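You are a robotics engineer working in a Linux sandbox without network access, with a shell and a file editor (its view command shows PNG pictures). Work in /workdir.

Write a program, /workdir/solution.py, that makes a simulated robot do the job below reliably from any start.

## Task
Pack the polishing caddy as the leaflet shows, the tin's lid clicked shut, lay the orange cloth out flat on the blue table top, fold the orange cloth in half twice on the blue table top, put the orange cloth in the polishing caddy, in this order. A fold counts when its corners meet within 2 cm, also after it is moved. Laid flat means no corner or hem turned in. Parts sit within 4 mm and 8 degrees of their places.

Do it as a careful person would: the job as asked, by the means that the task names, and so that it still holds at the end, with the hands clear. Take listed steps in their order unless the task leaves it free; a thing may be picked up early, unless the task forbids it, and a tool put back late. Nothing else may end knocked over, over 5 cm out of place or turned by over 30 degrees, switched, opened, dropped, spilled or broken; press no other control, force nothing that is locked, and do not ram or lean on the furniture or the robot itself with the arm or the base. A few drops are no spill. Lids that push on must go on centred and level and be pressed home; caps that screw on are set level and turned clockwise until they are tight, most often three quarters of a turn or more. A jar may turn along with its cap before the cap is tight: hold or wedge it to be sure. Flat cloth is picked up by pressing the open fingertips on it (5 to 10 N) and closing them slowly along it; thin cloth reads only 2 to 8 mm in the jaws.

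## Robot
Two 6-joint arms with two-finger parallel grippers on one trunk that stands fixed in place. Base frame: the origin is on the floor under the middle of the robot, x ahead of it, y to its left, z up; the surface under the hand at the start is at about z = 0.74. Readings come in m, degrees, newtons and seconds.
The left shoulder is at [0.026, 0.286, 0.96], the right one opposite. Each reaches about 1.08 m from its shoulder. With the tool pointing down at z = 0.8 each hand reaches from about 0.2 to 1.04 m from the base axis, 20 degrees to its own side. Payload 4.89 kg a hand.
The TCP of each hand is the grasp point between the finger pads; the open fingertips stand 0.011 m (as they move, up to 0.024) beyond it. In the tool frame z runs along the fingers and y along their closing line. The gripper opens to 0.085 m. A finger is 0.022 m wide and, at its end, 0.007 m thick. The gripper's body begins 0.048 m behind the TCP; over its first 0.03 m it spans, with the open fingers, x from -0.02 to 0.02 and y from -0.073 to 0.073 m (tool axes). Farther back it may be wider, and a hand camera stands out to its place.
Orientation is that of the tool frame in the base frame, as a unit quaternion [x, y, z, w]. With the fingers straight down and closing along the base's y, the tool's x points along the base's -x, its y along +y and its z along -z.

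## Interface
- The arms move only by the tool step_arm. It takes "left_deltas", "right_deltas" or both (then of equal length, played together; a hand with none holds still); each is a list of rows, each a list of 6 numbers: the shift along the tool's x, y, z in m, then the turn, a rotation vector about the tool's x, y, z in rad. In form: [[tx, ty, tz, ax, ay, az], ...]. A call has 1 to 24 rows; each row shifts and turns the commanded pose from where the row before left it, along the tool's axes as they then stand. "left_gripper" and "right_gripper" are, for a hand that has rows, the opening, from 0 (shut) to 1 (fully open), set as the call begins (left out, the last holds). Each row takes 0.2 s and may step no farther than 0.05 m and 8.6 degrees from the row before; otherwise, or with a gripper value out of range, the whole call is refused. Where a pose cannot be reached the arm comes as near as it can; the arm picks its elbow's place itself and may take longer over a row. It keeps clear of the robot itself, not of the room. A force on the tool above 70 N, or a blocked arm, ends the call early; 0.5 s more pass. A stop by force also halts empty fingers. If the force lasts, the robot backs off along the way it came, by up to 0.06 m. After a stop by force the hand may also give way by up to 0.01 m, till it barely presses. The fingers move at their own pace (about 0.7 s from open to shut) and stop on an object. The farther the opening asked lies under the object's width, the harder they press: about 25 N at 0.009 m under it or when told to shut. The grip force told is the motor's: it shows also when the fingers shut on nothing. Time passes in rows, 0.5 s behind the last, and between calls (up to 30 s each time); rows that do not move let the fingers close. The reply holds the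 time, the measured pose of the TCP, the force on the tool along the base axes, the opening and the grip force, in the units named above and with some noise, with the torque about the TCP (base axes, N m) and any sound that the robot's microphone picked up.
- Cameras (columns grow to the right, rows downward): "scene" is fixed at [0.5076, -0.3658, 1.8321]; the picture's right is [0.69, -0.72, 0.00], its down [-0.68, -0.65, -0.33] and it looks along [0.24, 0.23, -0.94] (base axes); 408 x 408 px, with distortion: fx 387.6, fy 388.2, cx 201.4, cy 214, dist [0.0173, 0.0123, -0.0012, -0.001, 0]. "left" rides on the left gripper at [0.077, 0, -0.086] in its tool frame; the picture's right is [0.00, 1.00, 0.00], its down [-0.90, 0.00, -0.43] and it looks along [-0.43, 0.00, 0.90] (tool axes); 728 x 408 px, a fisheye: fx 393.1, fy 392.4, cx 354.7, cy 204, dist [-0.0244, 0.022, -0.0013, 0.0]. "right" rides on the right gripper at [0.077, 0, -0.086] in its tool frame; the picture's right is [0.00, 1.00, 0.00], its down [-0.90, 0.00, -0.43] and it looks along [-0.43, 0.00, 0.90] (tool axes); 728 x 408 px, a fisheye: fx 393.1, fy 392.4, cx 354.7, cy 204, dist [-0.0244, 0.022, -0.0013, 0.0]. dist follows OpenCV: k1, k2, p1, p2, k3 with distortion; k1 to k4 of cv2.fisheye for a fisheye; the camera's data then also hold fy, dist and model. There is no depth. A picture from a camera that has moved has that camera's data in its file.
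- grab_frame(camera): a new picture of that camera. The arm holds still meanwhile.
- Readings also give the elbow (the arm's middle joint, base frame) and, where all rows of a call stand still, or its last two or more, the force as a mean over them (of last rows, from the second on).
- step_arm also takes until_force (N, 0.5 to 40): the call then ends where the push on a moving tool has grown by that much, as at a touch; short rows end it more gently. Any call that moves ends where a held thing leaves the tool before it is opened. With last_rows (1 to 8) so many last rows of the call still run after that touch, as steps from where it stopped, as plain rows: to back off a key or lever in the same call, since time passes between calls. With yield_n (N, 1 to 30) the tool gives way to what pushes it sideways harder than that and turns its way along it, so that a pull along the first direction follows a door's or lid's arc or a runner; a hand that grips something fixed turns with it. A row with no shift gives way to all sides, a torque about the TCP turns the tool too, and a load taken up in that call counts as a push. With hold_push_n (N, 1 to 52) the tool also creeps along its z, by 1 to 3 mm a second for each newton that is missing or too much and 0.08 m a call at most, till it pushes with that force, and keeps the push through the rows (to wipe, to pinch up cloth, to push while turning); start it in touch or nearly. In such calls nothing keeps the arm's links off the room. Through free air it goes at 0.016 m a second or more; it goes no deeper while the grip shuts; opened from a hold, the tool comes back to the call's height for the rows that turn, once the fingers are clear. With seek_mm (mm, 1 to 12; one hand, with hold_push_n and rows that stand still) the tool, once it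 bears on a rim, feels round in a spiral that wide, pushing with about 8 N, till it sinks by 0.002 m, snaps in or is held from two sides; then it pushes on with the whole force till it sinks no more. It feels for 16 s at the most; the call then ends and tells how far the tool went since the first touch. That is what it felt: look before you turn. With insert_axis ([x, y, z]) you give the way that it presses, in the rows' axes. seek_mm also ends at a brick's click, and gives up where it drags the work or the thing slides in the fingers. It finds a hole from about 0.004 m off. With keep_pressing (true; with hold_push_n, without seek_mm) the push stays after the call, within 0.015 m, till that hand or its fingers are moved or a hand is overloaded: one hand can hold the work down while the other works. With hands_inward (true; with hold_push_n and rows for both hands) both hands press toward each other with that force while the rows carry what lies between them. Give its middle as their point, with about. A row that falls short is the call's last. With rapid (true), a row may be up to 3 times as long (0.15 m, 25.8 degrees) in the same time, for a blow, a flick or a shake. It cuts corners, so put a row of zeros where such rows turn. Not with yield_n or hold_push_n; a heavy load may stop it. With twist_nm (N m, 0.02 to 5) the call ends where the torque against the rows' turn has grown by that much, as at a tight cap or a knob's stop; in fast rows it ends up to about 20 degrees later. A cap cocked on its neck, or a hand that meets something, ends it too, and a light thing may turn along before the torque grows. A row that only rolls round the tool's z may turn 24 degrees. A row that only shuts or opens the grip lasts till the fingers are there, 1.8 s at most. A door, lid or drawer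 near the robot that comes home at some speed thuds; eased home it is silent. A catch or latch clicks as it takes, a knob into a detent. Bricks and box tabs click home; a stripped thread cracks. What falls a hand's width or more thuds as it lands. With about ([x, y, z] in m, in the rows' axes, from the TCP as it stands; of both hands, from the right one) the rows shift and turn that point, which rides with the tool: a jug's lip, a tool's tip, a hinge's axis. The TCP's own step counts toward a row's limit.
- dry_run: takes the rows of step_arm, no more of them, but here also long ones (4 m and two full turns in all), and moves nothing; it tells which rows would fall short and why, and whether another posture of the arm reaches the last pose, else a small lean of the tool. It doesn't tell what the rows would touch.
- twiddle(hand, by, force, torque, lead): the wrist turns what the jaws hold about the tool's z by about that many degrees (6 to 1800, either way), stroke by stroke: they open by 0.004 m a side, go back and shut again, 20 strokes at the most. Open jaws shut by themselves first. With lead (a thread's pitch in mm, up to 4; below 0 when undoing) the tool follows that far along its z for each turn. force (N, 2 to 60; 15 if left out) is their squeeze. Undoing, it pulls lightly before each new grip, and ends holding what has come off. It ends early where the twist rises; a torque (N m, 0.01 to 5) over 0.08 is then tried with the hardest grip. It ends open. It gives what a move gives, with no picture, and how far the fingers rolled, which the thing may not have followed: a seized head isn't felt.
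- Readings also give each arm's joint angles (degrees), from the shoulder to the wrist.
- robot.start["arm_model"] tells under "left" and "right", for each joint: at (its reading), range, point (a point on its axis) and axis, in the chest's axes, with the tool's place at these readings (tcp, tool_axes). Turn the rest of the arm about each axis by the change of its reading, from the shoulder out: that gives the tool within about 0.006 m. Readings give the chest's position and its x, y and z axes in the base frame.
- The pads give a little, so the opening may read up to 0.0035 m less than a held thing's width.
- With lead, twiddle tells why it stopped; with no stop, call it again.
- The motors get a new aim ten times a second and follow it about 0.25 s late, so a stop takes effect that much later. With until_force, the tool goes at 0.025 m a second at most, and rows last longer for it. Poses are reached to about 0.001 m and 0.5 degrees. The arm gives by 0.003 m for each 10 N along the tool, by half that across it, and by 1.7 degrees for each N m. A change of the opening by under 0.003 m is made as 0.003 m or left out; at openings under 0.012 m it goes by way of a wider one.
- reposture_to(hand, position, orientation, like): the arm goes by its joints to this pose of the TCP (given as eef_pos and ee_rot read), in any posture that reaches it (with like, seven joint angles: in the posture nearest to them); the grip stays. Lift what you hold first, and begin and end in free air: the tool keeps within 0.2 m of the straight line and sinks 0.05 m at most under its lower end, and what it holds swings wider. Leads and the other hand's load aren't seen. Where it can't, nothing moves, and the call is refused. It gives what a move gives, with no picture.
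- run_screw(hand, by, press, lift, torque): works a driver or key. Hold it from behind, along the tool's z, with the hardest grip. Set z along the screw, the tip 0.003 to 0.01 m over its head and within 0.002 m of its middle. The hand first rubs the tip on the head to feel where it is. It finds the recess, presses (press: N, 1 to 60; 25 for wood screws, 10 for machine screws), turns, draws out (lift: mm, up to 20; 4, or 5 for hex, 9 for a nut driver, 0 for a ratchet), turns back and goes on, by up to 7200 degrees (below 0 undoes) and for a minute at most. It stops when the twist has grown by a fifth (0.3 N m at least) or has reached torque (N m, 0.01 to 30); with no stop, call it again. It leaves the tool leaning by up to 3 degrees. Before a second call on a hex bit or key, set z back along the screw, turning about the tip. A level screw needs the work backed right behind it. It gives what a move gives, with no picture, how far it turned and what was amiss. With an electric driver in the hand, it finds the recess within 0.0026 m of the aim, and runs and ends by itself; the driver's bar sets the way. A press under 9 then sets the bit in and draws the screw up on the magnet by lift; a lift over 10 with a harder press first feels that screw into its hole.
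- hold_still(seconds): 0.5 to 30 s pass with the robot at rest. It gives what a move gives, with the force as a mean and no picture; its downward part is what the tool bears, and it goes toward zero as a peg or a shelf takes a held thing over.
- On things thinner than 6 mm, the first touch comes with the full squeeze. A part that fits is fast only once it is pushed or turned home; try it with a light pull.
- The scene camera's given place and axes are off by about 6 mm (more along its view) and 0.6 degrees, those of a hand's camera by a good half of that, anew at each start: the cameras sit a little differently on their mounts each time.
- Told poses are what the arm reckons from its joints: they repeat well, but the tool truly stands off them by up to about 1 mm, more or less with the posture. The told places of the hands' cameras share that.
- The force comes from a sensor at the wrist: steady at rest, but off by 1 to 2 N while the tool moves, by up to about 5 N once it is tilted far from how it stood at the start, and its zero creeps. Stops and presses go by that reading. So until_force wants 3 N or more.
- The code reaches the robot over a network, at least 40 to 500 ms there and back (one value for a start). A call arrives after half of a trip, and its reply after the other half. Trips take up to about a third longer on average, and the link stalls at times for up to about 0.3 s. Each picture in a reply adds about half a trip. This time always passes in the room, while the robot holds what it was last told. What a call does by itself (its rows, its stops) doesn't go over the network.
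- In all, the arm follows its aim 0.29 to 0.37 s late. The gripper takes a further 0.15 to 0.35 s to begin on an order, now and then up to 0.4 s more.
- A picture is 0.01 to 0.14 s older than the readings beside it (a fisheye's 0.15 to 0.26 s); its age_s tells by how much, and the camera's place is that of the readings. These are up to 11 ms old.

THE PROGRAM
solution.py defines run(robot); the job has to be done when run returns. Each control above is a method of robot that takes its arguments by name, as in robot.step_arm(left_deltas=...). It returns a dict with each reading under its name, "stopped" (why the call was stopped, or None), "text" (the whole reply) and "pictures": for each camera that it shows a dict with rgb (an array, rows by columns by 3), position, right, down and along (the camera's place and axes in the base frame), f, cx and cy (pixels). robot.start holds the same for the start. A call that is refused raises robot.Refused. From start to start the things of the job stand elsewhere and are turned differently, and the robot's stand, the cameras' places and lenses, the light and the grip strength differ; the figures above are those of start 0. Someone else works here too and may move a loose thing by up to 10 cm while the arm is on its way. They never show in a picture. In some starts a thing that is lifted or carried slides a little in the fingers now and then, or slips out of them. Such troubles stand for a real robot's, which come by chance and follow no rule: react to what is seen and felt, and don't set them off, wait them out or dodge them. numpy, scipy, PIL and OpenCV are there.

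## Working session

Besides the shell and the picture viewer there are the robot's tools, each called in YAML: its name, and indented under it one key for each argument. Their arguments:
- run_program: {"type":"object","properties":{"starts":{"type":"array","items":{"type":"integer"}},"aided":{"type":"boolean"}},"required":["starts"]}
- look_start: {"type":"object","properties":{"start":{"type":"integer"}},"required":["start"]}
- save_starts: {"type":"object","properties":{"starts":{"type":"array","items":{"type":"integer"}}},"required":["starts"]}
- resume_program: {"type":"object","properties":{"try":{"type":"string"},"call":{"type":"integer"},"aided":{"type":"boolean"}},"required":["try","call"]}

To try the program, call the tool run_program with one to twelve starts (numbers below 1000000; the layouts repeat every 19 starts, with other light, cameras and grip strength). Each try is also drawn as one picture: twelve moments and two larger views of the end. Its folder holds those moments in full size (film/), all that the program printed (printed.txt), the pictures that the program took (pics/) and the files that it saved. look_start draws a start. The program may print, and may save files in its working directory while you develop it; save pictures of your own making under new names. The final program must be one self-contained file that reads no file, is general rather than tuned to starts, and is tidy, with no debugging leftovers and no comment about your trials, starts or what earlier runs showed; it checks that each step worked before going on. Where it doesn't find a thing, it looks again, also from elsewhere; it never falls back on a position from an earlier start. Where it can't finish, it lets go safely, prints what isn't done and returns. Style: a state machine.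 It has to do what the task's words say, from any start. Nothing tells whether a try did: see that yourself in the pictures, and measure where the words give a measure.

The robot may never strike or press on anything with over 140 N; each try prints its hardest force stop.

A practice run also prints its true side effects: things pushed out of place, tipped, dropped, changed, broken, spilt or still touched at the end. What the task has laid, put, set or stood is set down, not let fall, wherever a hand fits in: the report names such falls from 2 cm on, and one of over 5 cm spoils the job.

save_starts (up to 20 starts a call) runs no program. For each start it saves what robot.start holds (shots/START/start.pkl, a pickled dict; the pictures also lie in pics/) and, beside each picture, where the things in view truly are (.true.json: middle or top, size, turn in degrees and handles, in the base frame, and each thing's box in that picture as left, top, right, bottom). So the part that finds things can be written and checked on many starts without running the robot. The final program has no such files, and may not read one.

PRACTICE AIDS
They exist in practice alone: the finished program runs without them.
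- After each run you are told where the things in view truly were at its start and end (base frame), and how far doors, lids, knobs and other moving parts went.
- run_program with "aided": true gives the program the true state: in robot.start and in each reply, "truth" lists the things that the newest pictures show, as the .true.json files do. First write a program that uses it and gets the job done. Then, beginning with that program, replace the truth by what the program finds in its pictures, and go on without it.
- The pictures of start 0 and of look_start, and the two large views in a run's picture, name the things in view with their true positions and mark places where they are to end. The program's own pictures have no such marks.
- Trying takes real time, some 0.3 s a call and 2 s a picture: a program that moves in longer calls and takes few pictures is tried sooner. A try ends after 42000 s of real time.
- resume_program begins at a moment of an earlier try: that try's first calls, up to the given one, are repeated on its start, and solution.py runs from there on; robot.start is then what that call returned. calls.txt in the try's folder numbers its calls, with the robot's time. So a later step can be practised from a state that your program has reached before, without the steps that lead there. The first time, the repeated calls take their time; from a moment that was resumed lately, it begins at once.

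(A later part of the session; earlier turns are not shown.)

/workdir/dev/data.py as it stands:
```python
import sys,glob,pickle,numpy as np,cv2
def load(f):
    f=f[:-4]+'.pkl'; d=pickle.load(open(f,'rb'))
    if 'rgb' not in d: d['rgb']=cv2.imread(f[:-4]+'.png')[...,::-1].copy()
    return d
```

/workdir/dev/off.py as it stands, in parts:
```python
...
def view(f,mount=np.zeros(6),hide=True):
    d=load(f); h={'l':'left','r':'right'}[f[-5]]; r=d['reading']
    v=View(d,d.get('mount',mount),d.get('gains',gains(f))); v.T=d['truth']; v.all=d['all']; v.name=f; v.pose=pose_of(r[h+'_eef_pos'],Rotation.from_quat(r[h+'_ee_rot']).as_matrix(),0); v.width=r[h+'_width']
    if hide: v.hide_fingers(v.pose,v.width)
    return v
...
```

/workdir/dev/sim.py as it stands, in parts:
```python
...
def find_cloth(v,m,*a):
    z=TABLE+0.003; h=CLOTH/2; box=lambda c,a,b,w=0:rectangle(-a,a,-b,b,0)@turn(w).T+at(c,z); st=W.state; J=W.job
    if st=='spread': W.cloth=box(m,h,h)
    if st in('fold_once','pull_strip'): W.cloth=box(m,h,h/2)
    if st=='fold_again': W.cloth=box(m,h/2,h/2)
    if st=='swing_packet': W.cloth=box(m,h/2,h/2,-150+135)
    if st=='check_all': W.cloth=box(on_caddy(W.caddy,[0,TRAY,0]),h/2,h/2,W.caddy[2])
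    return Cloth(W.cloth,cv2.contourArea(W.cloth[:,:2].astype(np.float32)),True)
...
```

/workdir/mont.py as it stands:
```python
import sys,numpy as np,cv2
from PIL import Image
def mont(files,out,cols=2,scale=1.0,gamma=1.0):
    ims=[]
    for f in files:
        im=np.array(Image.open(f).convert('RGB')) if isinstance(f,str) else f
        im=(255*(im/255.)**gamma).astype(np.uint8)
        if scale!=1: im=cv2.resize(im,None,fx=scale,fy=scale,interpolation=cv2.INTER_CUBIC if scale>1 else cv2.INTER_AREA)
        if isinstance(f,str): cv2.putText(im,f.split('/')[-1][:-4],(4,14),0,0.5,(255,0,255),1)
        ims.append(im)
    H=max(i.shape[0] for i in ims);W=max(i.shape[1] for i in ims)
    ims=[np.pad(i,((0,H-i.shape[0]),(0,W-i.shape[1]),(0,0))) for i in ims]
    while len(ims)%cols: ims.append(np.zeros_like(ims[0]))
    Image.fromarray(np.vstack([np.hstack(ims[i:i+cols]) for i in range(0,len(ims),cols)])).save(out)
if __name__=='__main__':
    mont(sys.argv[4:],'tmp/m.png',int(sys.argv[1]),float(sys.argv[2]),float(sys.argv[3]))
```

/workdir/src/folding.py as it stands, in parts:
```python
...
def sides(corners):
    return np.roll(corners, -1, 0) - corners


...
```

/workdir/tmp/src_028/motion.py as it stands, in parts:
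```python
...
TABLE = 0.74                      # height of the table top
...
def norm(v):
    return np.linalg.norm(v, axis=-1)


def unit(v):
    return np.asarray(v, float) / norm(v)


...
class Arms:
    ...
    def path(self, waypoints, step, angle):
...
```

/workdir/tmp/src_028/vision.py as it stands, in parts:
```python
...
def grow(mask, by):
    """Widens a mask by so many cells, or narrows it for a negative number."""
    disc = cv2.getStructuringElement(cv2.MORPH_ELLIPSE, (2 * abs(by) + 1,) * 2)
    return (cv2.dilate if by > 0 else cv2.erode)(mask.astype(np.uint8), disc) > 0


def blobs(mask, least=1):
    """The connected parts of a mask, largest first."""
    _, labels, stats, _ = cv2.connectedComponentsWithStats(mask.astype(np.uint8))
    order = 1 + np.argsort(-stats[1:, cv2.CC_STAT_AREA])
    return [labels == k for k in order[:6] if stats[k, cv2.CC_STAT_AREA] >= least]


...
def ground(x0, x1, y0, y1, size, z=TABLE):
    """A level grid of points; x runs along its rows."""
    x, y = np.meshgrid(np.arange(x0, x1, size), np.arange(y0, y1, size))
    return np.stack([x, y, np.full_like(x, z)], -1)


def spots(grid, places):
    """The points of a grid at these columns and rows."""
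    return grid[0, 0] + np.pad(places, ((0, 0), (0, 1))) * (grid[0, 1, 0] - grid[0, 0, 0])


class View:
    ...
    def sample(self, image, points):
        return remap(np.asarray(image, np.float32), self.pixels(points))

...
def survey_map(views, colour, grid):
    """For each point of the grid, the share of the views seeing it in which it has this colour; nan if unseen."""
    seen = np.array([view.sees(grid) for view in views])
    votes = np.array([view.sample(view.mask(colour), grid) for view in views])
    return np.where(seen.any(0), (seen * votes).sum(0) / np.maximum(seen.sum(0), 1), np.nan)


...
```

View /workdir/tmp/m.png

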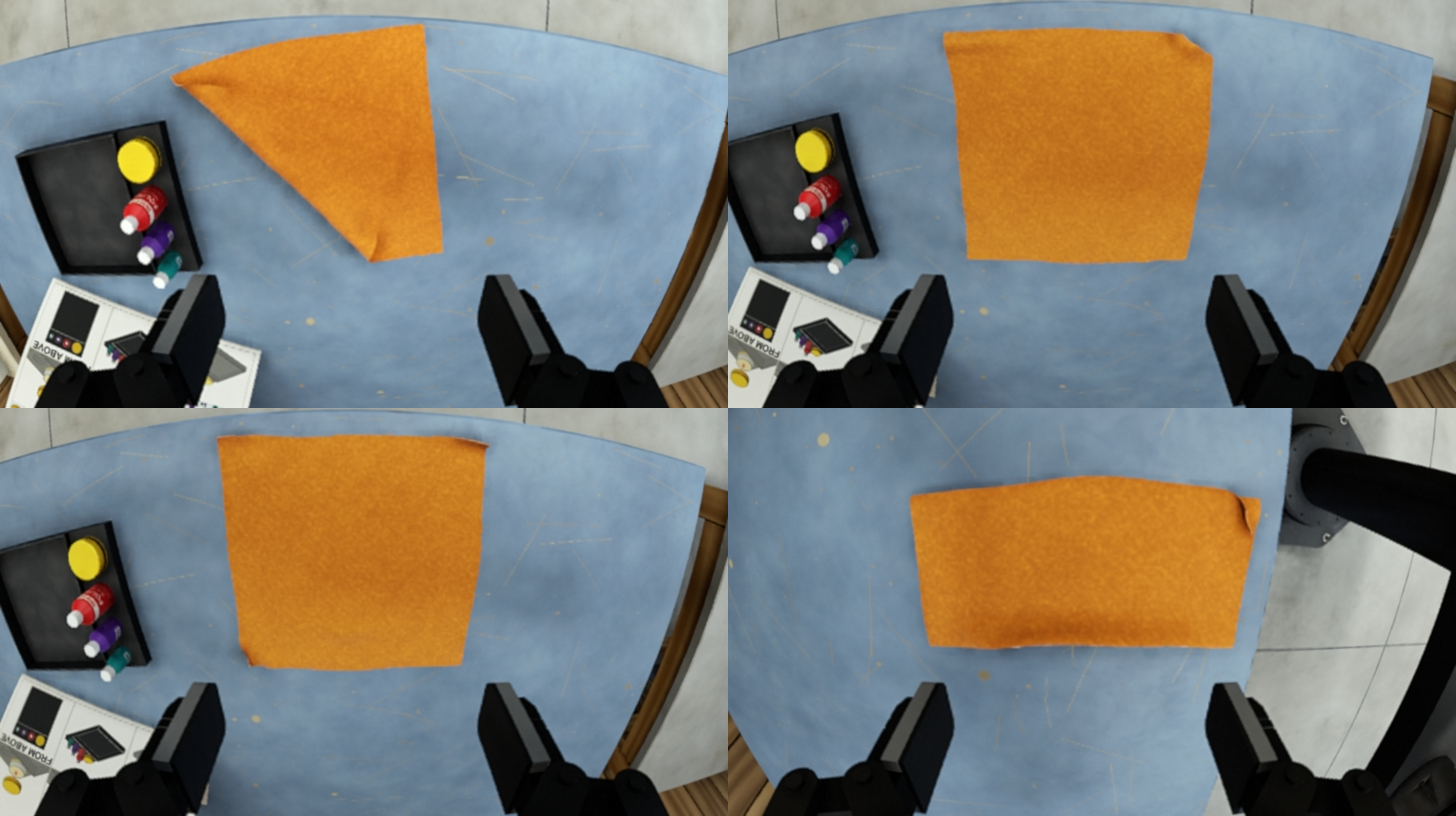

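```bash
cd /workdir && python3 an6.py 028 | cut -c1-200; cat src/pack.py; cat dev/off.py | head -40
```

```text
43 inspec/1 maxerr 7 | spread/1 maxerr 5 | f1/1 B-A -1,3 C-D 2,-8 | pull/1 errN 8,-4 4,-6 errF 4,-8 2,3 over 20 | fold_a/1 [23] 23,3 23,1 2,-8 | swing_/1 [23] 0,-22 -2,-22 -8,0 seen-D -1,-21 | swing_/
44 inspec/1 maxerr 9 | spread/1 maxerr 4 | f1/1 B-A -1,1 C-D 1,-7 | pull/1 errN 9,-1 1,3 errF 1,4 0,4 over 22 | fold_a/1 [16] 7,7 6,3 0,-8 | swing_/1 [15] 6,-7 3,-6 -7,1 seen-D -6,3 | check_/1 [20] -1
45 inspec/1 maxerr 8 | spread/1 maxerr 6 | f1/1 B-A 3,-2 C-D 5,-7 | pull/1 errN 6,-2 -2,5 errF 1,2 1,4 over 20 | fold_a/1 [23] -4,0 4,1 5,-7 | swing_/1 [10] -2,0 -2,-8 -8,-4 seen-D -7,-4 | check_/1 [1
49 inspec/1 maxerr 10 | spread/0 maxerr 14 | inspec/1 maxerr 8 | spread/1 maxerr 4 | f1/1 B-A 18,-38 C-D 21,-8 | pull/1 errN 5,0 -3,7 errF -5,0 3,8 over 24 | fold_a/1 [32] 16,20 7,-10 20,-12 | swing_/
50 inspec/1 maxerr 11 | spread/1 maxerr 3 | f1/1 B-A 0,-2 C-D 1,-7 | pull/1 errN 6,0 1,6 errF 0,0 1,6 over 21 | fold_a/1 [11] 8,2 10,-1 1,-7 | swing_/1 [11] 0,-7 -3,-10 -7,1 seen-D -2,-8 | check_/1 [1
51 inspec/1 maxerr 6 | spread/1 maxerr 4 | f1/0 B-A 1,-1 C-D 2,-8 | inspec/1 maxerr 4 | pull/1 errN 7,0 -1,6 errF -1,2 2,6 over 21 | fold_a/1 [10] 9,-2 8,-5 2,-9 | swing_/1 [10] -4,-7 -6,-6 -8,0 seen-
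52 inspec/1 maxerr 9 | spread/1 maxerr 6 | f1/0 B-A -1,-1 C-D 3,-7 | inspec/1 maxerr 4 | pull/1 errN 5,-2 -2,4 errF -2,0 0,6 over 20 | fold_a/1 [9] 8,-1 6,-4 3,-8 | swing_/1 [8] -3,-7 -5,-5 -8,-1 seen
53 inspec/1 maxerr 8 | spread/1 maxerr 4 | f1/1 B-A 0,1 C-D 2,-7 | pull/1 errN 7,-2 -1,4 errF 0,1 0,4 over 21 | fold_a/1 [9] -5,-1 -8,-3 1,-7 | swing_/1 [9] -1,6 -2,8 -7,0 seen-D -6,2 | check_/2 [9] 1
55 inspec/1 maxerr 8 | spread/1 maxerr 4 | f1/0 B-A 1,1 C-D 3,-9 | inspec/1 maxerr 4 | pull/1 errN 3,-2 -1,5 errF -2,1 1,6 over 19 | fold_a/1 [11] -6,-1 -4,0 2,-8 | swing_/1 [11] -1,6 0,4 -8,-2 seen-D
56 inspec/1 maxerr 8 | spread/1 maxerr 4 | f1/1 B-A -2,0 C-D 1,-7 | pull/1 errN 2,-1 -4,1 errF -2,0 1,5 over 17 | fold_a/1 [9] 0,1 0,-3 0,-8 | swing_/1 [9] 1,0 -3,0 -8,0 seen-D -7,1 | check_/1 [9] 8,-


# ---------------------------------------------------------------- the things

# width, height: of the part; grip: height of the fingertips over its foot; well: where it goes along the row
Part = namedtuple("Part", "width height grip well")
PARTS = {"wax tin": Part(0.054, 0.034, 0.020, -0.070),         # in the leaflet's order
         "wax tin lid": Part(0.056, 0.013, 0.002, -0.070),
         "polish bottle": Part(0.038, 0.096, 0.034, -0.010),
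         "tire shine bottle": Part(0.032, 0.086, 0.029, 0.041),
         "glass cleaner bottle": Part(0.026, 0.076, 0.028, 0.0865)}
TIN, LID = list(PARTS)[:2]
WELL_ROW, TRAY = 0.1055, -0.035   # the caddy's own y of its wells and of its tray's middle
FLOOR, BLOCK, RIM = TABLE + 0.004, TABLE + 0.020, TABLE + 0.030
CLOTH = 0.312                     # length of the cloth's sides


def on_caddy(caddy, points):
    """From the caddy's own x and y, and a height, to the base frame. caddy is [x, y, yaw]."""
    return np.asarray(points, float) @ turn(caddy[2]).T + flat(caddy)


def seat(caddy, name):
    return on_caddy(caddy, [PARTS[name].well, WELL_ROW, FLOOR + (0.0235 if name == LID else 0.0)])


def outline(corners, gap=0.012):
    return np.vstack([np.linspace(a, b, int(norm(b - a) / gap) + 2) for a, b in zip(corners, np.roll(corners, -1, 0))])


def rectangle(x0, x1, y0, y1, z):
    return np.array([[x0, y0, z], [x1, y0, z], [x1, y1, z], [x0, y1, z]])


def as_posts(points, radius):
    return np.insert(np.reshape(points, (-1, 3)), 2, radius, axis=1)
import sys,glob,pickle,time,os; sys.path[:0]=['/workdir','/workdir/dev']
from data import load
from mont import mont
for _f in('motion','pack','vision','finders'):
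    if os.path.exists(f'/workdir/src/{_f}.py'): exec(compile(open(f'/workdir/src/{_f}.py').read(),f'/workdir/src/{_f}.py','exec'))
np.set_printoptions(suppress=True,precision=2,linewidth=200)
_G={}
def gains(f):
    k=os.path.dirname(f),f[-5]
    if k not in _G:
        _G[k]=np.ones(3); vs=[view(g) for g in sorted(glob.glob(f'{k[0]}/p0?_survey_{k[1]}.png'))]
        if vs: _G[k]=balance(vs)
    return _G[k]
def view(f,mount=np.zeros(6),hide=True):
    d=load(f); h={'l':'left','r':'right'}[f[-5]]; r=d['reading']
    v=View(d,d.get('mount',mount),d.get('gains',gains(f))); v.T=d['truth']; v.all=d['all']; v.name=f; v.pose=pose_of(r[h+'_eef_pos'],Rotation.from_quat(r[h+'_ee_rot']).as_matrix(),0); v.width=r[h+'_width']
    if hide: v.hide_fingers(v.pose,v.width)
    return v
S17=(0,1,2,3,4,5,7,10,11,12,14,17)
M=pickle.load(open('/workdir/tmp/mounts.pkl','rb')) if os.path.exists('/workdir/tmp/mounts.pkl') else {}
def mount_of(run,s,h):
    f=f'/workdir/runs/{run}_start{s}/mount_{h}.npy'
    if not os.path.exists(f): np.save(f,calibrate([view(g) for g in sorted(glob.glob(f'/workdir/runs/{run}_start{s}/p0?_survey_{h}.png'))]))
    return np.load(f)
def views(run,s,pat,hide=True):
    return [view(f,mount_of(run,s,f[-5]),hide) for f in sorted(glob.glob(f'/workdir/runs/{run}_start{s}/{pat}.png')) if f[-5]!='s']
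def img(v): return (v.rgb*255).astype(np.uint8).copy()
def draw(v,im,pieces,o,f,col=(255,0,255),k=1):
    for c,p,w in contours(v,pieces,o,f):
        for q in v.pixels(o+p@f.T): cv2.circle(im,tuple(np.round((q+.5)*k-.5).astype(int).tolist()),0 if k<3 else 1,col,-1)
def crop(v,pieces,o,f,k=4,half=55,centre=None):
    im=cv2.resize(img(v),None,fx=k,fy=k,interpolation=cv2.INTER_CUBIC); draw(v,im,pieces,o,f,(0,255,0),k)
    c=(v.pixels(o+f@np.vstack([p.points for p in pieces]).mean(0))*k).astype(int)+half*k; im=np.pad(im,((half*k,)*2,(half*k,)*2,(0,0)))
    return im[c[1]-half*k:c[1]+half*k,c[0]-half*k:c[0]+half*k]
```

```bash
cd /workdir && cat src/motion.py
```

```text
"""Packs the polishing caddy, lays the cloth flat, folds it twice and lays it in the caddy's tray."""
import re
from collections import Counter, namedtuple
from copy import copy
from itertools import combinations, product

import cv2
import numpy as np
from scipy.optimize import least_squares
from scipy.spatial.transform import Rotation

X, Y, Z = np.eye(3)
HANDS = ("left", "right")
TABLE = 0.74                      # height of the table top
FULL = 0.085                      # widest opening of the jaws
TIP = 0.0245                      # how far the shut fingertips stand beyond the TCP
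DOWN = np.diag([-1.0, 1.0, -1.0])


class Trouble(Exception):
    """A step did not work out."""


# ---------------------------------------------------------------- geometry
# A pose is [x, y, z, yaw, lean_x, lean_y]: the TCP, the roll about the fingers and how many
# degrees the fingers lean from straight down toward the base's x and y.

def norm(v):
    return np.linalg.norm(v, axis=-1)


def unit(v):
    return np.asarray(v, float) / norm(v)


def at(v, z):
    return np.array([v[0], v[1], z], float)


def flat(v):
    return at(v, 0.0)


def heading(v):
    return np.degrees(np.arctan2(v[1], v[0]))


def toward(angle):
    return np.array([np.cos(np.radians(angle)), np.sin(np.radians(angle)), 0.0])


def wrap(angle, period=360.0):
    return (angle + period / 2) % period - period / 2


def spin(degrees):
    return cv2.Rodrigues(np.radians(np.asarray(degrees, float)))[0]


def turn(angle):
    return spin(Z * angle)


def tip_reach(opening):
    """How far the fingertips stand beyond the TCP at this opening."""
    return TIP - 0.057 * (0.9956 - np.sqrt(1 - (opening / 0.114 - 0.094) ** 2))


def axes(pose):
    return spin([pose[5], -pose[4], 0.0]) @ turn(pose[3]) @ DOWN


def pose_at(point, yaw=0.0, lean=(0.0, 0.0), back=0.0):
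    """The pose whose TCP stands `back` behind the point."""
    pose = np.array([*point, yaw, lean[0], lean[1]], float)
    pose[:3] -= axes(pose)[:, 2] * back
    return pose


def pose_of(point, frame, near_yaw, back=0.0):
    """As pose_at, for tool axes given as a matrix."""
    side = np.hypot(*frame[:2, 2])
    lean = frame[:2, 2] * np.degrees(np.arctan2(side, -frame[2, 2])) / max(side, 1e-9)
    yaw = heading((spin([-lean[1], lean[0], 0.0]) @ frame @ DOWN)[:, 0])
    return pose_at(point, near_yaw + wrap(yaw - near_yaw), lean, back)


def leaning(point, yaw, lean, back=0.0):
    """A pose that leans about the closing line of the fingers."""
    return pose_at(point, yaw, toward(yaw) * lean, back)


def lean_of(pose):
    return pose[4:] @ toward(pose[3])[:2]


def shifted(pose, by):
    return np.r_[pose[:3] + by, pose[3:]]


def raised(pose, z):
    """The pose, lifted to the height z if it is lower."""
    return shifted(pose, Z * max(0.0, z - pose[2]))


def placed(points, pose):
    """From tool axes to the base frame."""
    return pose[:3] + points @ axes(pose).T


def box_points(xs, ys, zs):
    return np.stack(np.meshgrid(xs, ys, zs), -1).reshape(-1, 3)


def hand_points(opening):
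    """Points on the outside of the fingers, the gripper, its camera and the wrist, in tool axes."""
    half, tip = opening / 2, tip_reach(opening)
    side = np.vstack([box_points([-0.011, 0, 0.011], [half, half + 0.008], [tip, tip - 0.018]),
                      box_points([-0.014, 0.014], [half, half + 0.02], [tip - 0.038]),
                      box_points([-0.02, 0, 0.02], [0.02, 0.035, 0.05 + half / 2], [-0.04, -0.07])])
    ring = np.array([toward(a) for a in range(0, 360, 30)])
    return np.vstack([side, side * [1, -1, 1],
                      box_points([0.058, 0.077, 0.096], [-0.018, 0.018], [-0.068, -0.1]),
                      box_points([-0.06], [-0.025, 0.025], [-0.08, -0.13]),
                      *[ring * r - Z * z for r, z in ((0.04, 0.078), (0.045, 0.13), (0.06, 0.19), (0.065, 0.26))]])


def clearance(points, posts):
    """Least gap between points and upright posts, given as rows of x, y, radius and top."""
    if not len(posts):
        return 1.0
    beside = norm(points[:, None, :2] - posts[:, :2]) - posts[:, 2]
    return np.maximum(beside, points[:, None, 2] - posts[:, 3]).min()


# ---------------------------------------------------------------- the arms

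BOWL = np.array([-Z] + [toward(a) * r - Z * np.sqrt(1 - r * r) for a in range(0, 360, 60) for r in (0.7, 1.0)])


class Reach:
    """Tells from the arm's model whether it can take a pose, and where its wrist then is."""

    def __init__(self, start, hand):
        model = start["arm_model"][hand]
        p, normal = np.array(model["point"]), np.array(model["axis"][1])
        span = lambda a, b: norm((a - b) - normal * ((a - b) @ normal))
        self.base = p[0] + start["chest position"]
        self.offset, self.forearm_offset = (p[5] - p[0]) @ normal, (p[4] - p[0]) @ normal
        self.length = span(p[3], p[1]) + span(p[4], p[3])
        self.link = span(at(p[6], p[5][2]), p[5])
        self.hand = p[5][2] - model["tcp"][2]

    def posture(self, pose):
        """The wrist seen from the shoulder, the heading of the arm's plane and the way of the wrist's link."""
        z = axes(pose)[:, 2]
        wrist = pose[:3] - self.hand * z - self.base
        plane = heading(wrist) - np.degrees(np.arcsin(np.clip(self.offset / np.hypot(*wrist[:2]), -1, 1)))
        return wrist, plane, unit(-z[2] * toward(plane) + (z @ toward(plane)) * Z)

    def spare_length(self, wrist, plane, link):
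        end = wrist - self.link * link
        return self.length - np.hypot(end @ toward(plane), end[2])

    def spare(self, pose):
        """Length that the arm has to spare at this pose; below zero as well if the wrist cannot roll so far."""
        x, _, z = axes(pose).T
        wrist, plane, link = self.posture(pose)
        roll = np.degrees(np.arctan2(np.cross(link, x) @ z, -link @ x))
        roll = pose[3] - plane + wrap(roll - pose[3] + plane)
        return min(self.spare_length(wrist, plane, link), (170 - abs(roll)) * 0.002, np.hypot(*wrist[:2]) - 0.22)

    def nearest(self, pose):
        """The pose, drawn toward the shoulder if it is too far out."""
        lack = max(0.0, 0.015 - self.spare_length(*self.posture(pose)))
        return shifted(pose, unit(flat(self.base - pose[:3])) * lack * 1.2)

    def wrist_points(self, pose):
        """Points on the underside of the wrist's housings, which hang low when the hand is slanted."""
        wrist, plane, link = self.posture(pose)
        side = toward(plane + 90) * (self.forearm_offset - self.offset)
        end = wrist + self.base - self.link * link
        middles = np.array([end + side * k for k in (0.9, 0.45, 0.0)] + [end + link * self.link * k for k in (0.6, 1.2)])
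        return np.vstack([(middles[:, None] + 0.05 * BOWL).reshape(-1, 3), end + side + 0.07 * BOWL])


class Arms:
    """Moves the hands through poses in the base frame and keeps the newest readings."""

    def __init__(self, robot):
        self.robot, self.last = robot, robot.start
        self.reach = {h: Reach(robot.start, h) for h in HANDS}
        self.aim = {h: np.zeros(6) for h in HANDS}
        self.aim = {h: self.measured(h) for h in HANDS}
        self.adrift = set()       # hands whose aim is only estimated, after a stop or a push
        self.clicked = False

    def take(self, reply):
        self.last = reply
        self.clicked |= bool(re.search("heard:.*(snap|click)", reply["text"]))

    def measured(self, hand):
        frame = Rotation.from_quat(self.last[hand + "_ee_rot"]).as_matrix()
        return pose_of(self.last[hand + "_eef_pos"], frame, self.aim[hand][3])

    def force(self, hand):
        return np.array(self.last[hand + "_ft_force"])

    def width(self, hand):
        return self.last[hand + "_width"]

    def path(self, waypoints, step, angle):
        now = {h: self.aim[h] for h in waypoints[0]}
        path = {h: [] for h in now}
        for goal in waypoints:
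            count = max(max(norm((goal[h] - now[h])[:3]) / step, norm((goal[h] - now[h])[3:]) / angle) for h in now)
            for h in now:
                path[h] += list(np.linspace(now[h], goal[h], max(1, int(np.ceil(count - 1e-6))) + 1)[1:])
            now = goal
        return path

    def rows(self, hand, poses):
        return [[*map(float, axes(a).T @ (b - a)[:3]), *map(float, Rotation.from_matrix(axes(a).T @ axes(b)).as_rotvec())]
                for a, b in zip([self.aim[hand]] + poses, poses)]

    def move(self, *waypoints, step=0.048, angle=8.0, grip=None, **options):
        """Goes through waypoints ({hand: pose}). Returns False if the robot stopped it on the way."""
        path = self.path(waypoints, step, angle)
        for first in range(0, len(next(iter(path.values()))), 24):
            part = {h: poses[first:first + 24] for h, poses in path.items()}
            orders = {h + "_deltas": self.rows(h, poses) for h, poses in part.items()}
            if grip is not None:
                orders.update({h + "_gripper": float(np.clip(grip / FULL, 0, 1)) for h in part})
            self.take(self.robot.step_arm(**orders, **options))
            short = "out of reach" in self.last["text"]
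            for h, poses in part.items():
                self.keep_track(h, poses[-1], short or self.last["stopped"], "hold_push_n" in options)
            if short:
                raise Trouble("an arm could not reach a pose")
            if self.last["stopped"]:
                return False
        return True

    def keep_track(self, hand, goal, cut_short, pushed):
        """Works out where the hand is commanded to be: a stop or a push leaves that off the goal."""
        self.aim[hand] = goal
        seen, give = self.measured(hand), 0.0003 * self.force(hand)
        loaded = norm(self.force(hand)) > 3
        if cut_short:
            turned = norm((seen - goal)[3:]) > 1.5
            self.aim[hand] = shifted(seen if turned else np.r_[seen[:3], goal[3:]], -give * loaded)
            self.adrift.add(hand)
        elif pushed:
            along = axes(seen)[:, 2]
            self.aim[hand] = shifted(goal, along * (((seen - goal)[:3] - give) @ along))
            self.adrift.add(hand)

    def rest(self):
        """Waits till the hands are at rest; those in free air then take their aim from where they stand."""
        self.take(self.robot.hold_still(seconds=0.5))
        for hand in [h for h in self.adrift if norm(self.force(h)) < 3]:
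            self.aim[hand] = np.r_[self.measured(hand)[:3], self.aim[hand][3:]]
            self.adrift.remove(hand)

    def go(self, *waypoints, **options):
        """A move through free air, which nothing should stop."""
        if not self.move(*waypoints, **options):
            raise Trouble(self.last["stopped"])

    def stay(self, hands, rows=1, **options):
        return self.move(*[{h: self.aim[h] for h in hands}] * rows, **options)

    def nudge(self, hands, by, **options):
        return self.move({h: shifted(self.aim[h], by) for h in hands}, **options)
```

```bash
cd /workdir && python3 an6.py 028 029 | grep -oE '^[0-9]+ |check_/[0-9] \[[0-9]+\][^|]*' | tr '\n' ' ' | sed 's/ \([0-9][0-9]\)  /\n\1 /g'; echo; cat > tmp/c1.py <<'E'
exec(open('/workdir/dev/off.py').read())
fs=sorted(glob.glob('runs/02[289]_start*/p*_spread_l.png'))
seen=set(); out=[]
for f in fs:
    k=os.path.dirname(f)
    if k in seen: continue
    seen.add(k)
    v=view(f); T=v.T.get('orange cloth')
    if not T: continue
    C=np.array(T['own_corners']); c=find_cloth([v],C.mean(0))
    if not c or not c.whole: print(f,'nowhole'); continue
    S=np.roll(c.corners,-np.argmin(c.corners@(X+Y)),0); O=np.array([C[np.argmin(norm(C-s))] for s in S])
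    e=(S-O)[:,:2]*1000
    print(k[5:],e.round(1).ravel(),'midR %.1f midL %.1f'%((e[0,0]+e[1,0])/2,(e[2,0]+e[3,0])/2),(O[:,2]*1000-740).round(0),(norm(sides(O))*1000).round(0), T['top_z'])
E
python3 tmp/c1.py
```

```text
Traceback (most recent call last):
  File "/workdir/an6.py", line 4, in <module>
    L=open(f'runs/{run}_start{s}/log.txt').read().split('\n'); st=None; out=[]; pics=0
      ~~~~^^^^^^^^^^^^^^^^^^^^^^^^^^^^^^^^
FileNotFoundError: [Errno 2] No such file or directory: 'runs/028_start029/log.txt'
Traceback (most recent call last):
  File "/workdir/tmp/c1.py", line 14, in <module>
    print(k[5:],e.round(1).ravel(),'midR %.1f midL %.1f'%((e[0,0]+e[1,0])/2,(e[2,0]+e[3,0])/2),(O[:,2]*1000-740).round(0),(norm(sides(O))*1000).round(0), T['top_z'])
                                                                                                                                ^^^^^
NameError: name 'sides' is not defined
```

```bash
cd /workdir && python3 an6.py 028 | sed -E 's/^([0-9]+).*(fold_a.*)/\1 \2/' | cut -c1-220; sed -i 's/norm(sides(O))/norm(O-np.roll(O,-1,0))/' tmp/c1.py; python3 tmp/c1.py
```

```text
43 fold_a/1 [23] 23,3 23,1 2,-8 | swing_/1 [23] 0,-22 -2,-22 -8,0 seen-D -1,-21 | swing_/1 [22] -1,-22 -2,-22 -7,0 seen-D -3,-20 | check_/3 [28] -24,-5 -26,-6 -1,7
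44 fold_a/1 [16] 7,7 6,3 0,-8 | swing_/1 [15] 6,-7 3,-6 -7,1 seen-D -6,3 | check_/1 [20] -11,-17 -11,-13 -2,0
45 fold_a/1 [23] -4,0 4,1 5,-7 | swing_/1 [10] -2,0 -2,-8 -8,-4 seen-D -7,-4 | check_/1 [12] 4,-2 -4,7 5,5
49 fold_a/1 [32] 16,20 7,-10 20,-12 | swing_/1 [31] 14,-19 -13,-6 -15,-18 seen-D -16,-16 | check_/1 [36] -20,-2 16,2 12,15
50 fold_a/1 [11] 8,2 10,-1 1,-7 | swing_/1 [11] 0,-7 -3,-10 -7,1 seen-D -2,-8 | check_/1 [18] -13,-7 -17,-8 -5,6
51 fold_a/1 [10] 9,-2 8,-5 2,-9 | swing_/1 [10] -4,-7 -6,-6 -8,0 seen-D -5,-3 | check_/1 [18] -17,-6 -17,-3 -8,3
52 fold_a/1 [9] 8,-1 6,-4 3,-8 | swing_/1 [8] -3,-7 -5,-5 -8,-1 seen-D -9,0 | check_/1 [12] -11,-4 -10,-2 -4,3
53 fold_a/1 [9] -5,-1 -8,-3 1,-7 | swing_/1 [9] -1,6 -2,8 -7,0 seen-D -6,2 | check_/2 [9] 1,4 2,4 -7,1
55 fold_a/1 [11] -6,-1 -4,0 2,-8 | swing_/1 [11] -1,6 0,4 -8,-2 seen-D -7,-1 | check_/1 [16] 12,-8 9,-9 -2,-1
56 fold_a/1 [9] 0,1 0,-3 0,-8 | swing_/1 [9] 1,0 -3,0 -8,0 seen-D -7,1 | check_/1 [9] 8,-1 6,-4 0,-3
022_start20 [ 1.3  2.  -1.2 -0.5 -0.7 -4.5  2.8 -1. ] midR 0.0 midL 1.0 [1. 5. 1. 2.] [310. 316. 305. 312.] 0.753
022_start21 [ 3.5  0.5  3.5  2.5 -2.5 -2.   2.  -2. ] midR 3.5 midL -0.2 [1. 5. 1. 1.] [309. 315. 309. 313.] 0.75
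022_start22 [-0.2  2.  -0.7  0.5 -2.7 -3.5 -0.2 -3. ] midR -0.5 midL -1.5 [1. 5. 1. 1.] [308. 316. 307. 314.] 0.751
022_start24 [ 0.   2.5 -1.  -1.  -2.  -4.5  2.  -1. ] midR -0.5 midL 0.0 [1. 5. 1. 1.] [310. 314. 310. 314.] 0.751
022_start25 [ 1.   1.5  0.  -1.5 -2.  -4.5  3.  -1. ] midR 0.5 midL 0.5 [1. 5. 1. 1.] [310. 315. 308. 313.] 0.751
022_start26 [-0.5  3.5 -4.5  0.5 -1.  -3.5  3.5  0. ] midR -2.5 midL 1.3 [1. 1. 1. 2.] [310. 316. 306. 314.] 0.752
022_start27 [ 1.   5.8 -5.5  5.8 -2.5  1.3  0.  -0.2] midR -2.2 midL -1.2 [1. 1. 1. 2.] [311. 315. 301. 312.] 0.753
022_start29 [-0.7  3.3 -2.7  0.3 -1.2 -2.7  3.8  1.3] midR -1.7 midL 1.3 [1. 5. 1. 1.] [311. 315. 308. 314.] 0.75
022_start30 [ 2.3  1.8 -5.2  2.3 -4.7  0.3 -0.7 -2.2] midR -1.5 midL -2.7 [1. 1. 1. 2.] [312. 314. 307. 313.] 0.752
028_start43 [ 0.8  1.8 -0.2  1.8 -4.2 -1.2 -0.2 -4.7] midR 0.3 midL -2.2 [1. 5. 1. 2.] [310. 315. 307. 314.] 0.752
028_start44 [ 1.8  2.5  3.3  5.  -1.7 -2.5  0.3 -1.5] midR 2.5 midL -0.7 [1. 5. 1. 2.] [309. 315. 308. 313.] 0.752
028_start45 [ 1.8  2.5 -4.7  0.   0.3 -5.5  3.3  0.5] midR -1.5 midL 1.8 [1. 1. 1. 2.] [311. 316. 306. 314.] 0.752
028_start49 [-0.7  4.5 -2.7  1.  -1.2 -2.5  2.3  2. ] midR -1.7 midL 0.5 [ 1.  5.  1. 11.] [311. 317. 308. 314.] 0.751
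028_start50 [ 6.  -2.   2.   2.  -0.5 -2.5  0.5 -4.5] midR 4.0 midL 0.0 [1. 5. 1. 2.] [307. 315. 307. 313.] 0.752
028_start51 [ 0.8  3.5 -0.2  1.  -2.2 -2.5  2.3 -1.5] midR 0.3 midL 0.0 [1. 5. 1. 2.] [310. 314. 309. 314.] 0.752
028_start52 [ 3.3 -1.5 -1.2  1.5 -2.2 -4.5  0.8 -2.5] midR 1.0 midL -0.7 [1. 1. 1. 2.] [309. 315. 306. 313.] 0.752
028_start53 [ 0.5  4.5 -4.   1.5  0.  -4.5  1.  -1. ] midR -1.7 midL 0.5 [1. 1. 1. 2.] [309. 315. 307. 313.] 0.752
028_start55 [ 0.3  3.3  0.3  2.8 -3.7 -1.2  2.3  0.3] midR 0.3 midL -0.7 [1. 5. 1. 3.] [309. 316. 306. 315.] 0.753
028_start56 [-0.5  2.3 -2.   0.3 -2.  -4.2  2.   0.8] midR -1.2 midL 0.0 [1. 4. 1. 2.] [309. 315. 307. 312.] 0.752
029_start57 [-0.2  2.  -1.2  0.5 -4.2 -4.   3.3 -1. ] midR -0.7 midL -0.5 [1. 5. 1. 2.] [310. 315. 309. 315.] 0.752
029_start58 [-0.2  4.3 -0.2  1.3 -0.7 -1.2 -2.7 26.3] midR -0.2 midL -1.7 [1. 5. 1. 1.] [309. 313. 281. 292.] 0.751
029_start59 [ 1.3  1.5 -2.2 -0.5 -0.7 -4.5  2.3 -2. ] midR -0.5 midL 0.8 [1. 1. 1. 2.] [308. 316. 309. 314.] 0.751
029_start60 [ 1.   3.3 -1.5  0.3 -1.  -4.2  0.5 -1.7] midR -0.2 midL -0.2 [1. 5. 1. 3.] [310. 315. 306. 314.] 0.753
029_start61 [ 2.8  0.5 -0.7  2.5 -4.2 -2.  -0.2 -2. ] midR 1.0 midL -2.2 [1. 5. 1. 1.] [311. 315. 310. 313.] 0.749
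029_start62 [-1.   1.  -2.5 -1.  -2.5 -2.5  2.   0. ] midR -1.7 midL -0.2 [1. 5. 1. 1.] [309. 315. 309. 313.] 0.751
029_start63 [ 0.3  2.8  0.3  0.8 -1.2 -3.7  1.3 -0.7] midR 0.3 midL 0.0 [1. 5. 1. 1.] [309. 315. 310. 314.] 0.75
029_start64 [ 0.5  1.5 -6.   1.5 -2.5 -3.  -2.  -2.5] midR -2.7 midL -2.2 [1. 1. 1. 2.] [311. 315. 305. 313.] 0.753
029_start65 [ 2.3  1.  -1.2  5.  -2.2 -3.   0.3 -2.5] midR 0.5 midL -1.0 [1. 1. 1. 2.] [308. 314. 307. 314.] 0.752
029_start66 [-0.5  2.5 -1.   1.5 -1.  -4.   1.5 -1. ] midR -0.7 midL 0.3 [1. 5. 1. 2.] [308. 316. 310. 314.] 0.751
029_start67 [ 0.8  2.5  0.8  3.5 -2.7 -2.5  3.3  1.5] midR 0.8 midL 0.3 [1. 5. 1. 2.] [309. 315. 306. 313.] 0.752
029_start68 [-0.5  4.3 -1.5  0.8 -1.  -3.2  2.   0.3] midR -1.0 midL 0.5 [1. 5. 1. 2.] [310. 316. 306. 313.] 0.752
```

```bash
cd /workdir && cat > tmp/c2.py <<'E'
exec(open('/workdir/dev/off.py').read())
ims=[]
for k in ('029_start64','029_start68','028_start50','028_start43','029_start60','028_start49'):
    f=sorted(glob.glob(f'runs/{k}/p*_spread_l.png'))[0]
    v=view(f); T=v.T.get('orange cloth'); C=np.array(T['own_corners']); m=C.mean(0); s=0.00075
    g=ground(m[0]-.18,m[0]+.18,m[1]-.18,m[1]+.18,s,TABLE+.002)
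    im=(v.sample(v.rgb,g)*255).clip(0,255).astype(np.uint8).copy()
    P=((C-g[0,0])[:,:2]/s)
    cv2.polylines(im,[np.round(P).astype(np.int32)],True,(0,0,0),1)
    cv2.putText(im,k,(150,240),0,.7,(0,0,0),1)
    ims.append(im[:480,:480])
mont(ims,'tmp/m.png',3)
E
python3 tmp/c2.py
```

```text
(no output)
```

View /workdir/tmp/m.png

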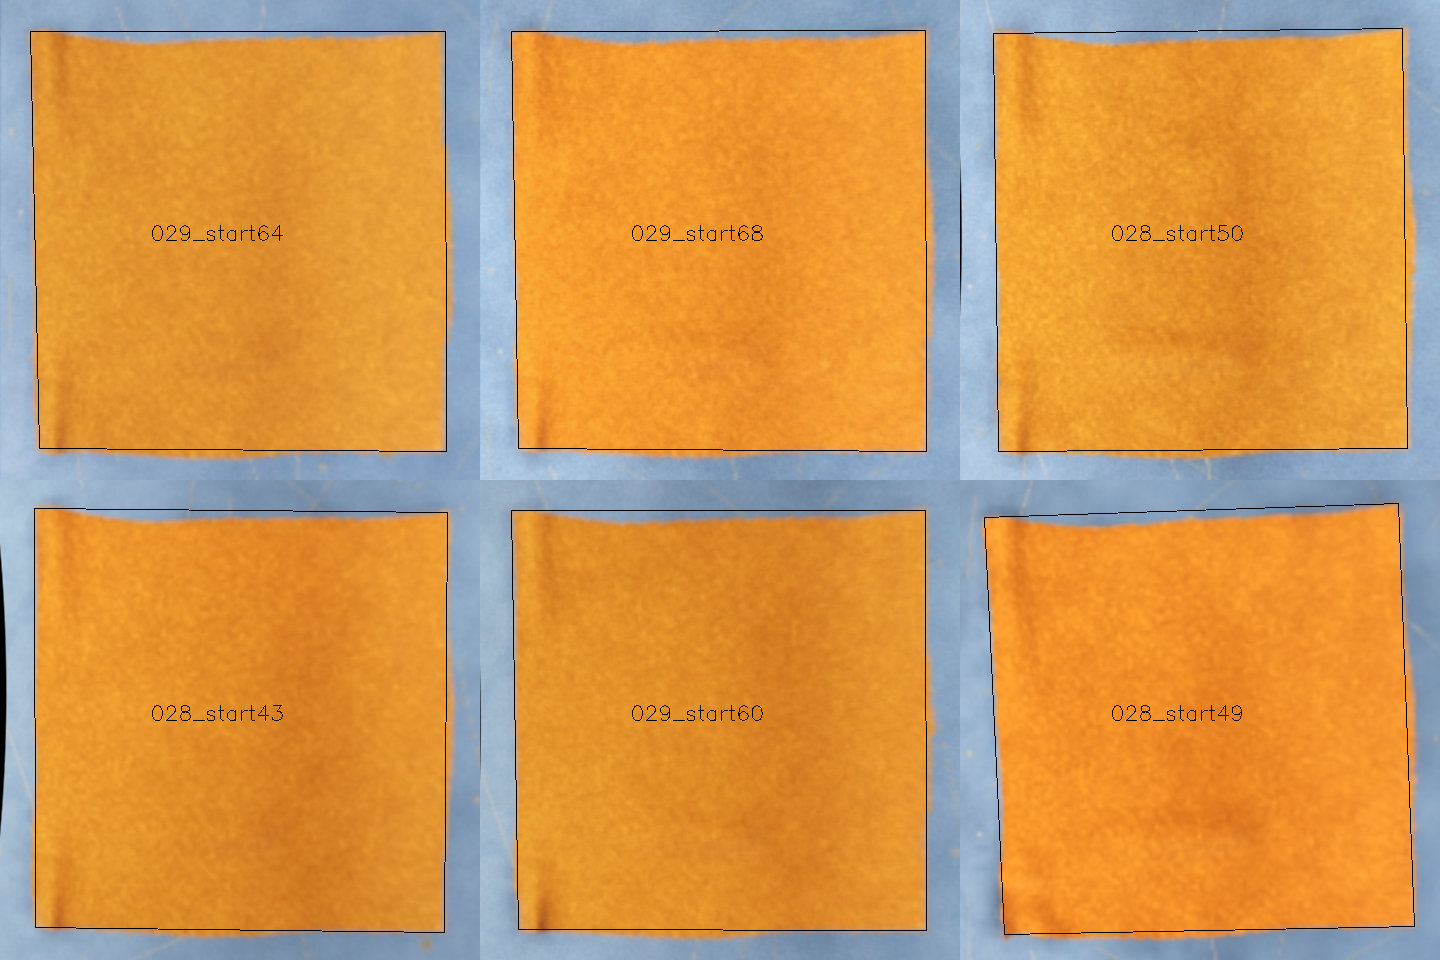

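```bash
cd /workdir && cat > tmp/c3.py <<'E'
exec(open('/workdir/dev/off.py').read())
def sharpened(corners, rim, lo=0.008, hi=0.045):
    out=[]
    for k,c in enumerate(corners):
        rows=[]
        for other in (corners[k-1],corners[(k+1)%4]):
            way=unit(other-c); nrm=np.cross(Z,way); t,s=(rim-c)@way,(rim-c)@nrm
            near=(t>lo)&(t<hi)&(abs(s)<0.8*t)&(abs(s)<0.012)
            sl,off=np.polyfit(t[near],s[near],1)
            rows.append([*(nrm-sl*way)[:2],off])
        rows=np.array(rows); out.append(c+np.r_[np.linalg.solve(rows[:,:2],rows[:,2]),0])
    return np.array(out)
fs=sorted(glob.glob('runs/02[289]_start*/p*_spread_l.png'))
seen=set(); E={}
for f in fs:
    k=os.path.dirname(f)
    if k in seen or k.endswith('58'): continue
    seen.add(k)
    v=view(f); T=v.T.get('orange cloth')
    C=np.array(T['own_corners']); middle=C.mean(0); c=find_cloth([v],middle)
    size=0.0015
    grid = ground(middle[0] - 0.34, middle[0] + 0.34, middle[1] - .34, middle[1] + .34, size, TABLE + 0.003)
    share = survey_map([v], "cloth", grid); found = blobs(grow(grow(share > 0.5, -1), 1), 3000)
    rim = spots(grid,max(cv2.findContours(found[0].astype(np.uint8), cv2.RETR_EXTERNAL, cv2.CHAIN_APPROX_NONE)[0], key=len)[:,0].astype(float))
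    S=np.roll(c.corners,-np.argmin(c.corners@(X+Y)),0); O=np.array([C[np.argmin(norm(C-s))] for s in S])
    for nm,Q in dict(old=S,l45=sharpened(S,rim),l70=sharpened(S,rim,.01,.07)).items():
        e=(Q-O)[:,:2]*1000; E.setdefault(nm,[]).append(np.r_[e.ravel(),(e[0,0]+e[1,0])/2,(e[2,0]+e[3,0])/2])
    print(k[5:],E['l45'][-1].round(1), (v.origin-middle).round(3))
for nm,e in E.items(): print(nm,np.mean(e,0).round(1),np.std(e,0).round(1))
E
python3 tmp/c3.py
```

```text
022_start20 [ 1.  -3.   2.6 -1.1  0.4 -2.1  3.7 -0.8  1.8  2. ] [-0.15  0.    0.45]
022_start21 [ 1.7 -2.6  3.7 -2.2 -1.5 -1.7 -0.3  2.8  2.7 -0.9] [-0.15 -0.01  0.45]
022_start22 [-0.4 -1.9  1.   0.4 -2.7 -1.7 -1.1  1.7  0.3 -1.9] [-0.15 -0.    0.46]
022_start24 [-0.2 -1.2  2.5 -1.6 -1.8 -0.8 -0.1  2.3  1.2 -1. ] [-0.15  0.    0.46]
022_start25 [ 1.  -3.4  3.2 -1.3 -2.6 -1.6 -0.8  0.3  2.1 -1.7] [-0.15 -0.    0.45]
022_start26 [ 0.3 -3.3 -2.1  1.5 -1.1 -2.9  0.7  0.9 -0.9 -0.2] [-0.15  0.    0.46]
022_start27 [ 0.8  1.1 -2.   5.3 -1.6  1.9  2.3  0.2 -0.6  0.4] [-0.16  0.    0.46]
022_start29 [-0.3 -2.4  1.6 -0.8 -1.2 -0.9 -0.7  1.9  0.6 -0.9] [-0.15  0.    0.46]
022_start30 [-0.6 -2.7 -2.2  2.5 -1.7  0.5 -0.4 -0.9 -1.4 -1.1] [-0.15  0.    0.46]
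028_start43 [ 1.5 -4.2  2.2  0.2 -1.2 -0.9 -0.9  0.6  1.8 -1.1] [-0.14 -0.    0.45]
028_start44 [-0.7 -1.8  1.6  1.6 -1.5 -0.5  0.6  2.7  0.5 -0.4] [-0.15 -0.    0.46]
028_start45 [ 1.5 -2.6  0.7  0.2  0.3 -1.9  0.1  1.7  1.1  0.2] [-0.15 -0.    0.46]
028_start49 [-2.3 -2.5 -0.4 -1.1 -1.6 -0.9 -0.7 -2.6 -1.3 -1.1] [-0.15 -0.    0.45]
028_start50 [ 1.  -3.4  2.  -0.5  0.5 -0.3 -0.2  2.4  1.5  0.1] [-0.14  0.    0.46]
028_start51 [-0.2 -1.8  2.5  1.2 -1.1 -1.   0.7  2.3  1.1 -0.2] [-0.15  0.    0.46]
028_start52 [ 0.3 -4.  -0.3  0.3 -1.4 -1.8 -0.2  0.2 -0.  -0.8] [-0.15 -0.    0.45]
028_start53 [ 0.7 -1.6 -0.4  1.  -3.6 -0.3  0.9  3.4  0.2 -1.3] [-0.15  0.    0.45]
028_start55 [-0.9 -1.4  0.7  0.3 -1.9 -1.1  0.8  1.1 -0.1 -0.6] [-0.15  0.    0.46]
028_start56 [-0.4 -3.1  1.3 -0.4 -3.9 -1.2 -1.8  2.5  0.4 -2.9] [-0.15 -0.    0.46]
029_start57 [ 0.  -3.4  0.9  0.3 -3.4 -1.8  0.   0.9  0.4 -1.7] [-0.14 -0.    0.46]
029_start59 [ 1.5 -3.5 -1.6  1.2 -1.7 -2.4  2.1  0.6 -0.1  0.2] [-0.15 -0.    0.46]
029_start60 [ 1.1 -1.8  0.   0.3 -0.4 -0.9  1.8  0.6  0.6  0.7] [-0.15  0.    0.46]
029_start61 [-0.7 -3.2 -0.7  0.2 -3.1 -1.2 -0.2  2.6 -0.7 -1.7] [-0.15 -0.    0.46]
029_start62 [-1.3 -4.   1.4 -0.2 -2.1 -0.7 -1.1  2.2  0.1 -1.6] [-0.15 -0.    0.46]
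029_start63 [ 0.5 -0.9  3.2  0.2 -0.2 -0.1 -1.2  2.9  1.9 -0.7] [-0.14  0.    0.46]
029_start64 [-0.1 -2.4 -3.   2.2 -4.2 -1.  -1.   2.6 -1.5 -2.6] [-0.15 -0.    0.46]
029_start65 [-0.9 -1.7 -2.7  1.5 -1.4 -1.2 -1.1  1.8 -1.8 -1.2] [-0.15  0.    0.46]
029_start66 [-1.  -1.5  0.5 -0.2 -1.  -0.8 -0.2  1.9 -0.3 -0.6] [-0.15 -0.    0.46]
029_start67 [ 0.1 -1.  -0.6  1.2 -1.6 -0.6  0.2  2.2 -0.2 -0.7] [-0.14  0.    0.45]
029_start68 [ 1.  -2.4  0.4  0.4 -0.5 -0.2  0.6  0.4  0.7  0. ] [-0.15 -0.    0.46]
old [ 0.9  2.2 -1.5  1.3 -2.  -3.1  1.5 -1.1 -0.3 -0.3] [1.5 1.6 2.3 1.7 1.3 1.5 1.4 1.6 1.6 1.1]
l45 [ 0.1 -2.4  0.5  0.4 -1.6 -1.   0.1  1.4  0.3 -0.8] [1.  1.1 1.8 1.4 1.2 0.9 1.2 1.3 1.1 1. ]
l70 [ 0.4 -1.8 -0.1  1.  -1.9 -0.4 -0.7  0.5  0.1 -1.3] [0.8 1.  1.7 1.3 1.5 1.  0.9 0.9 1.  1. ]
```

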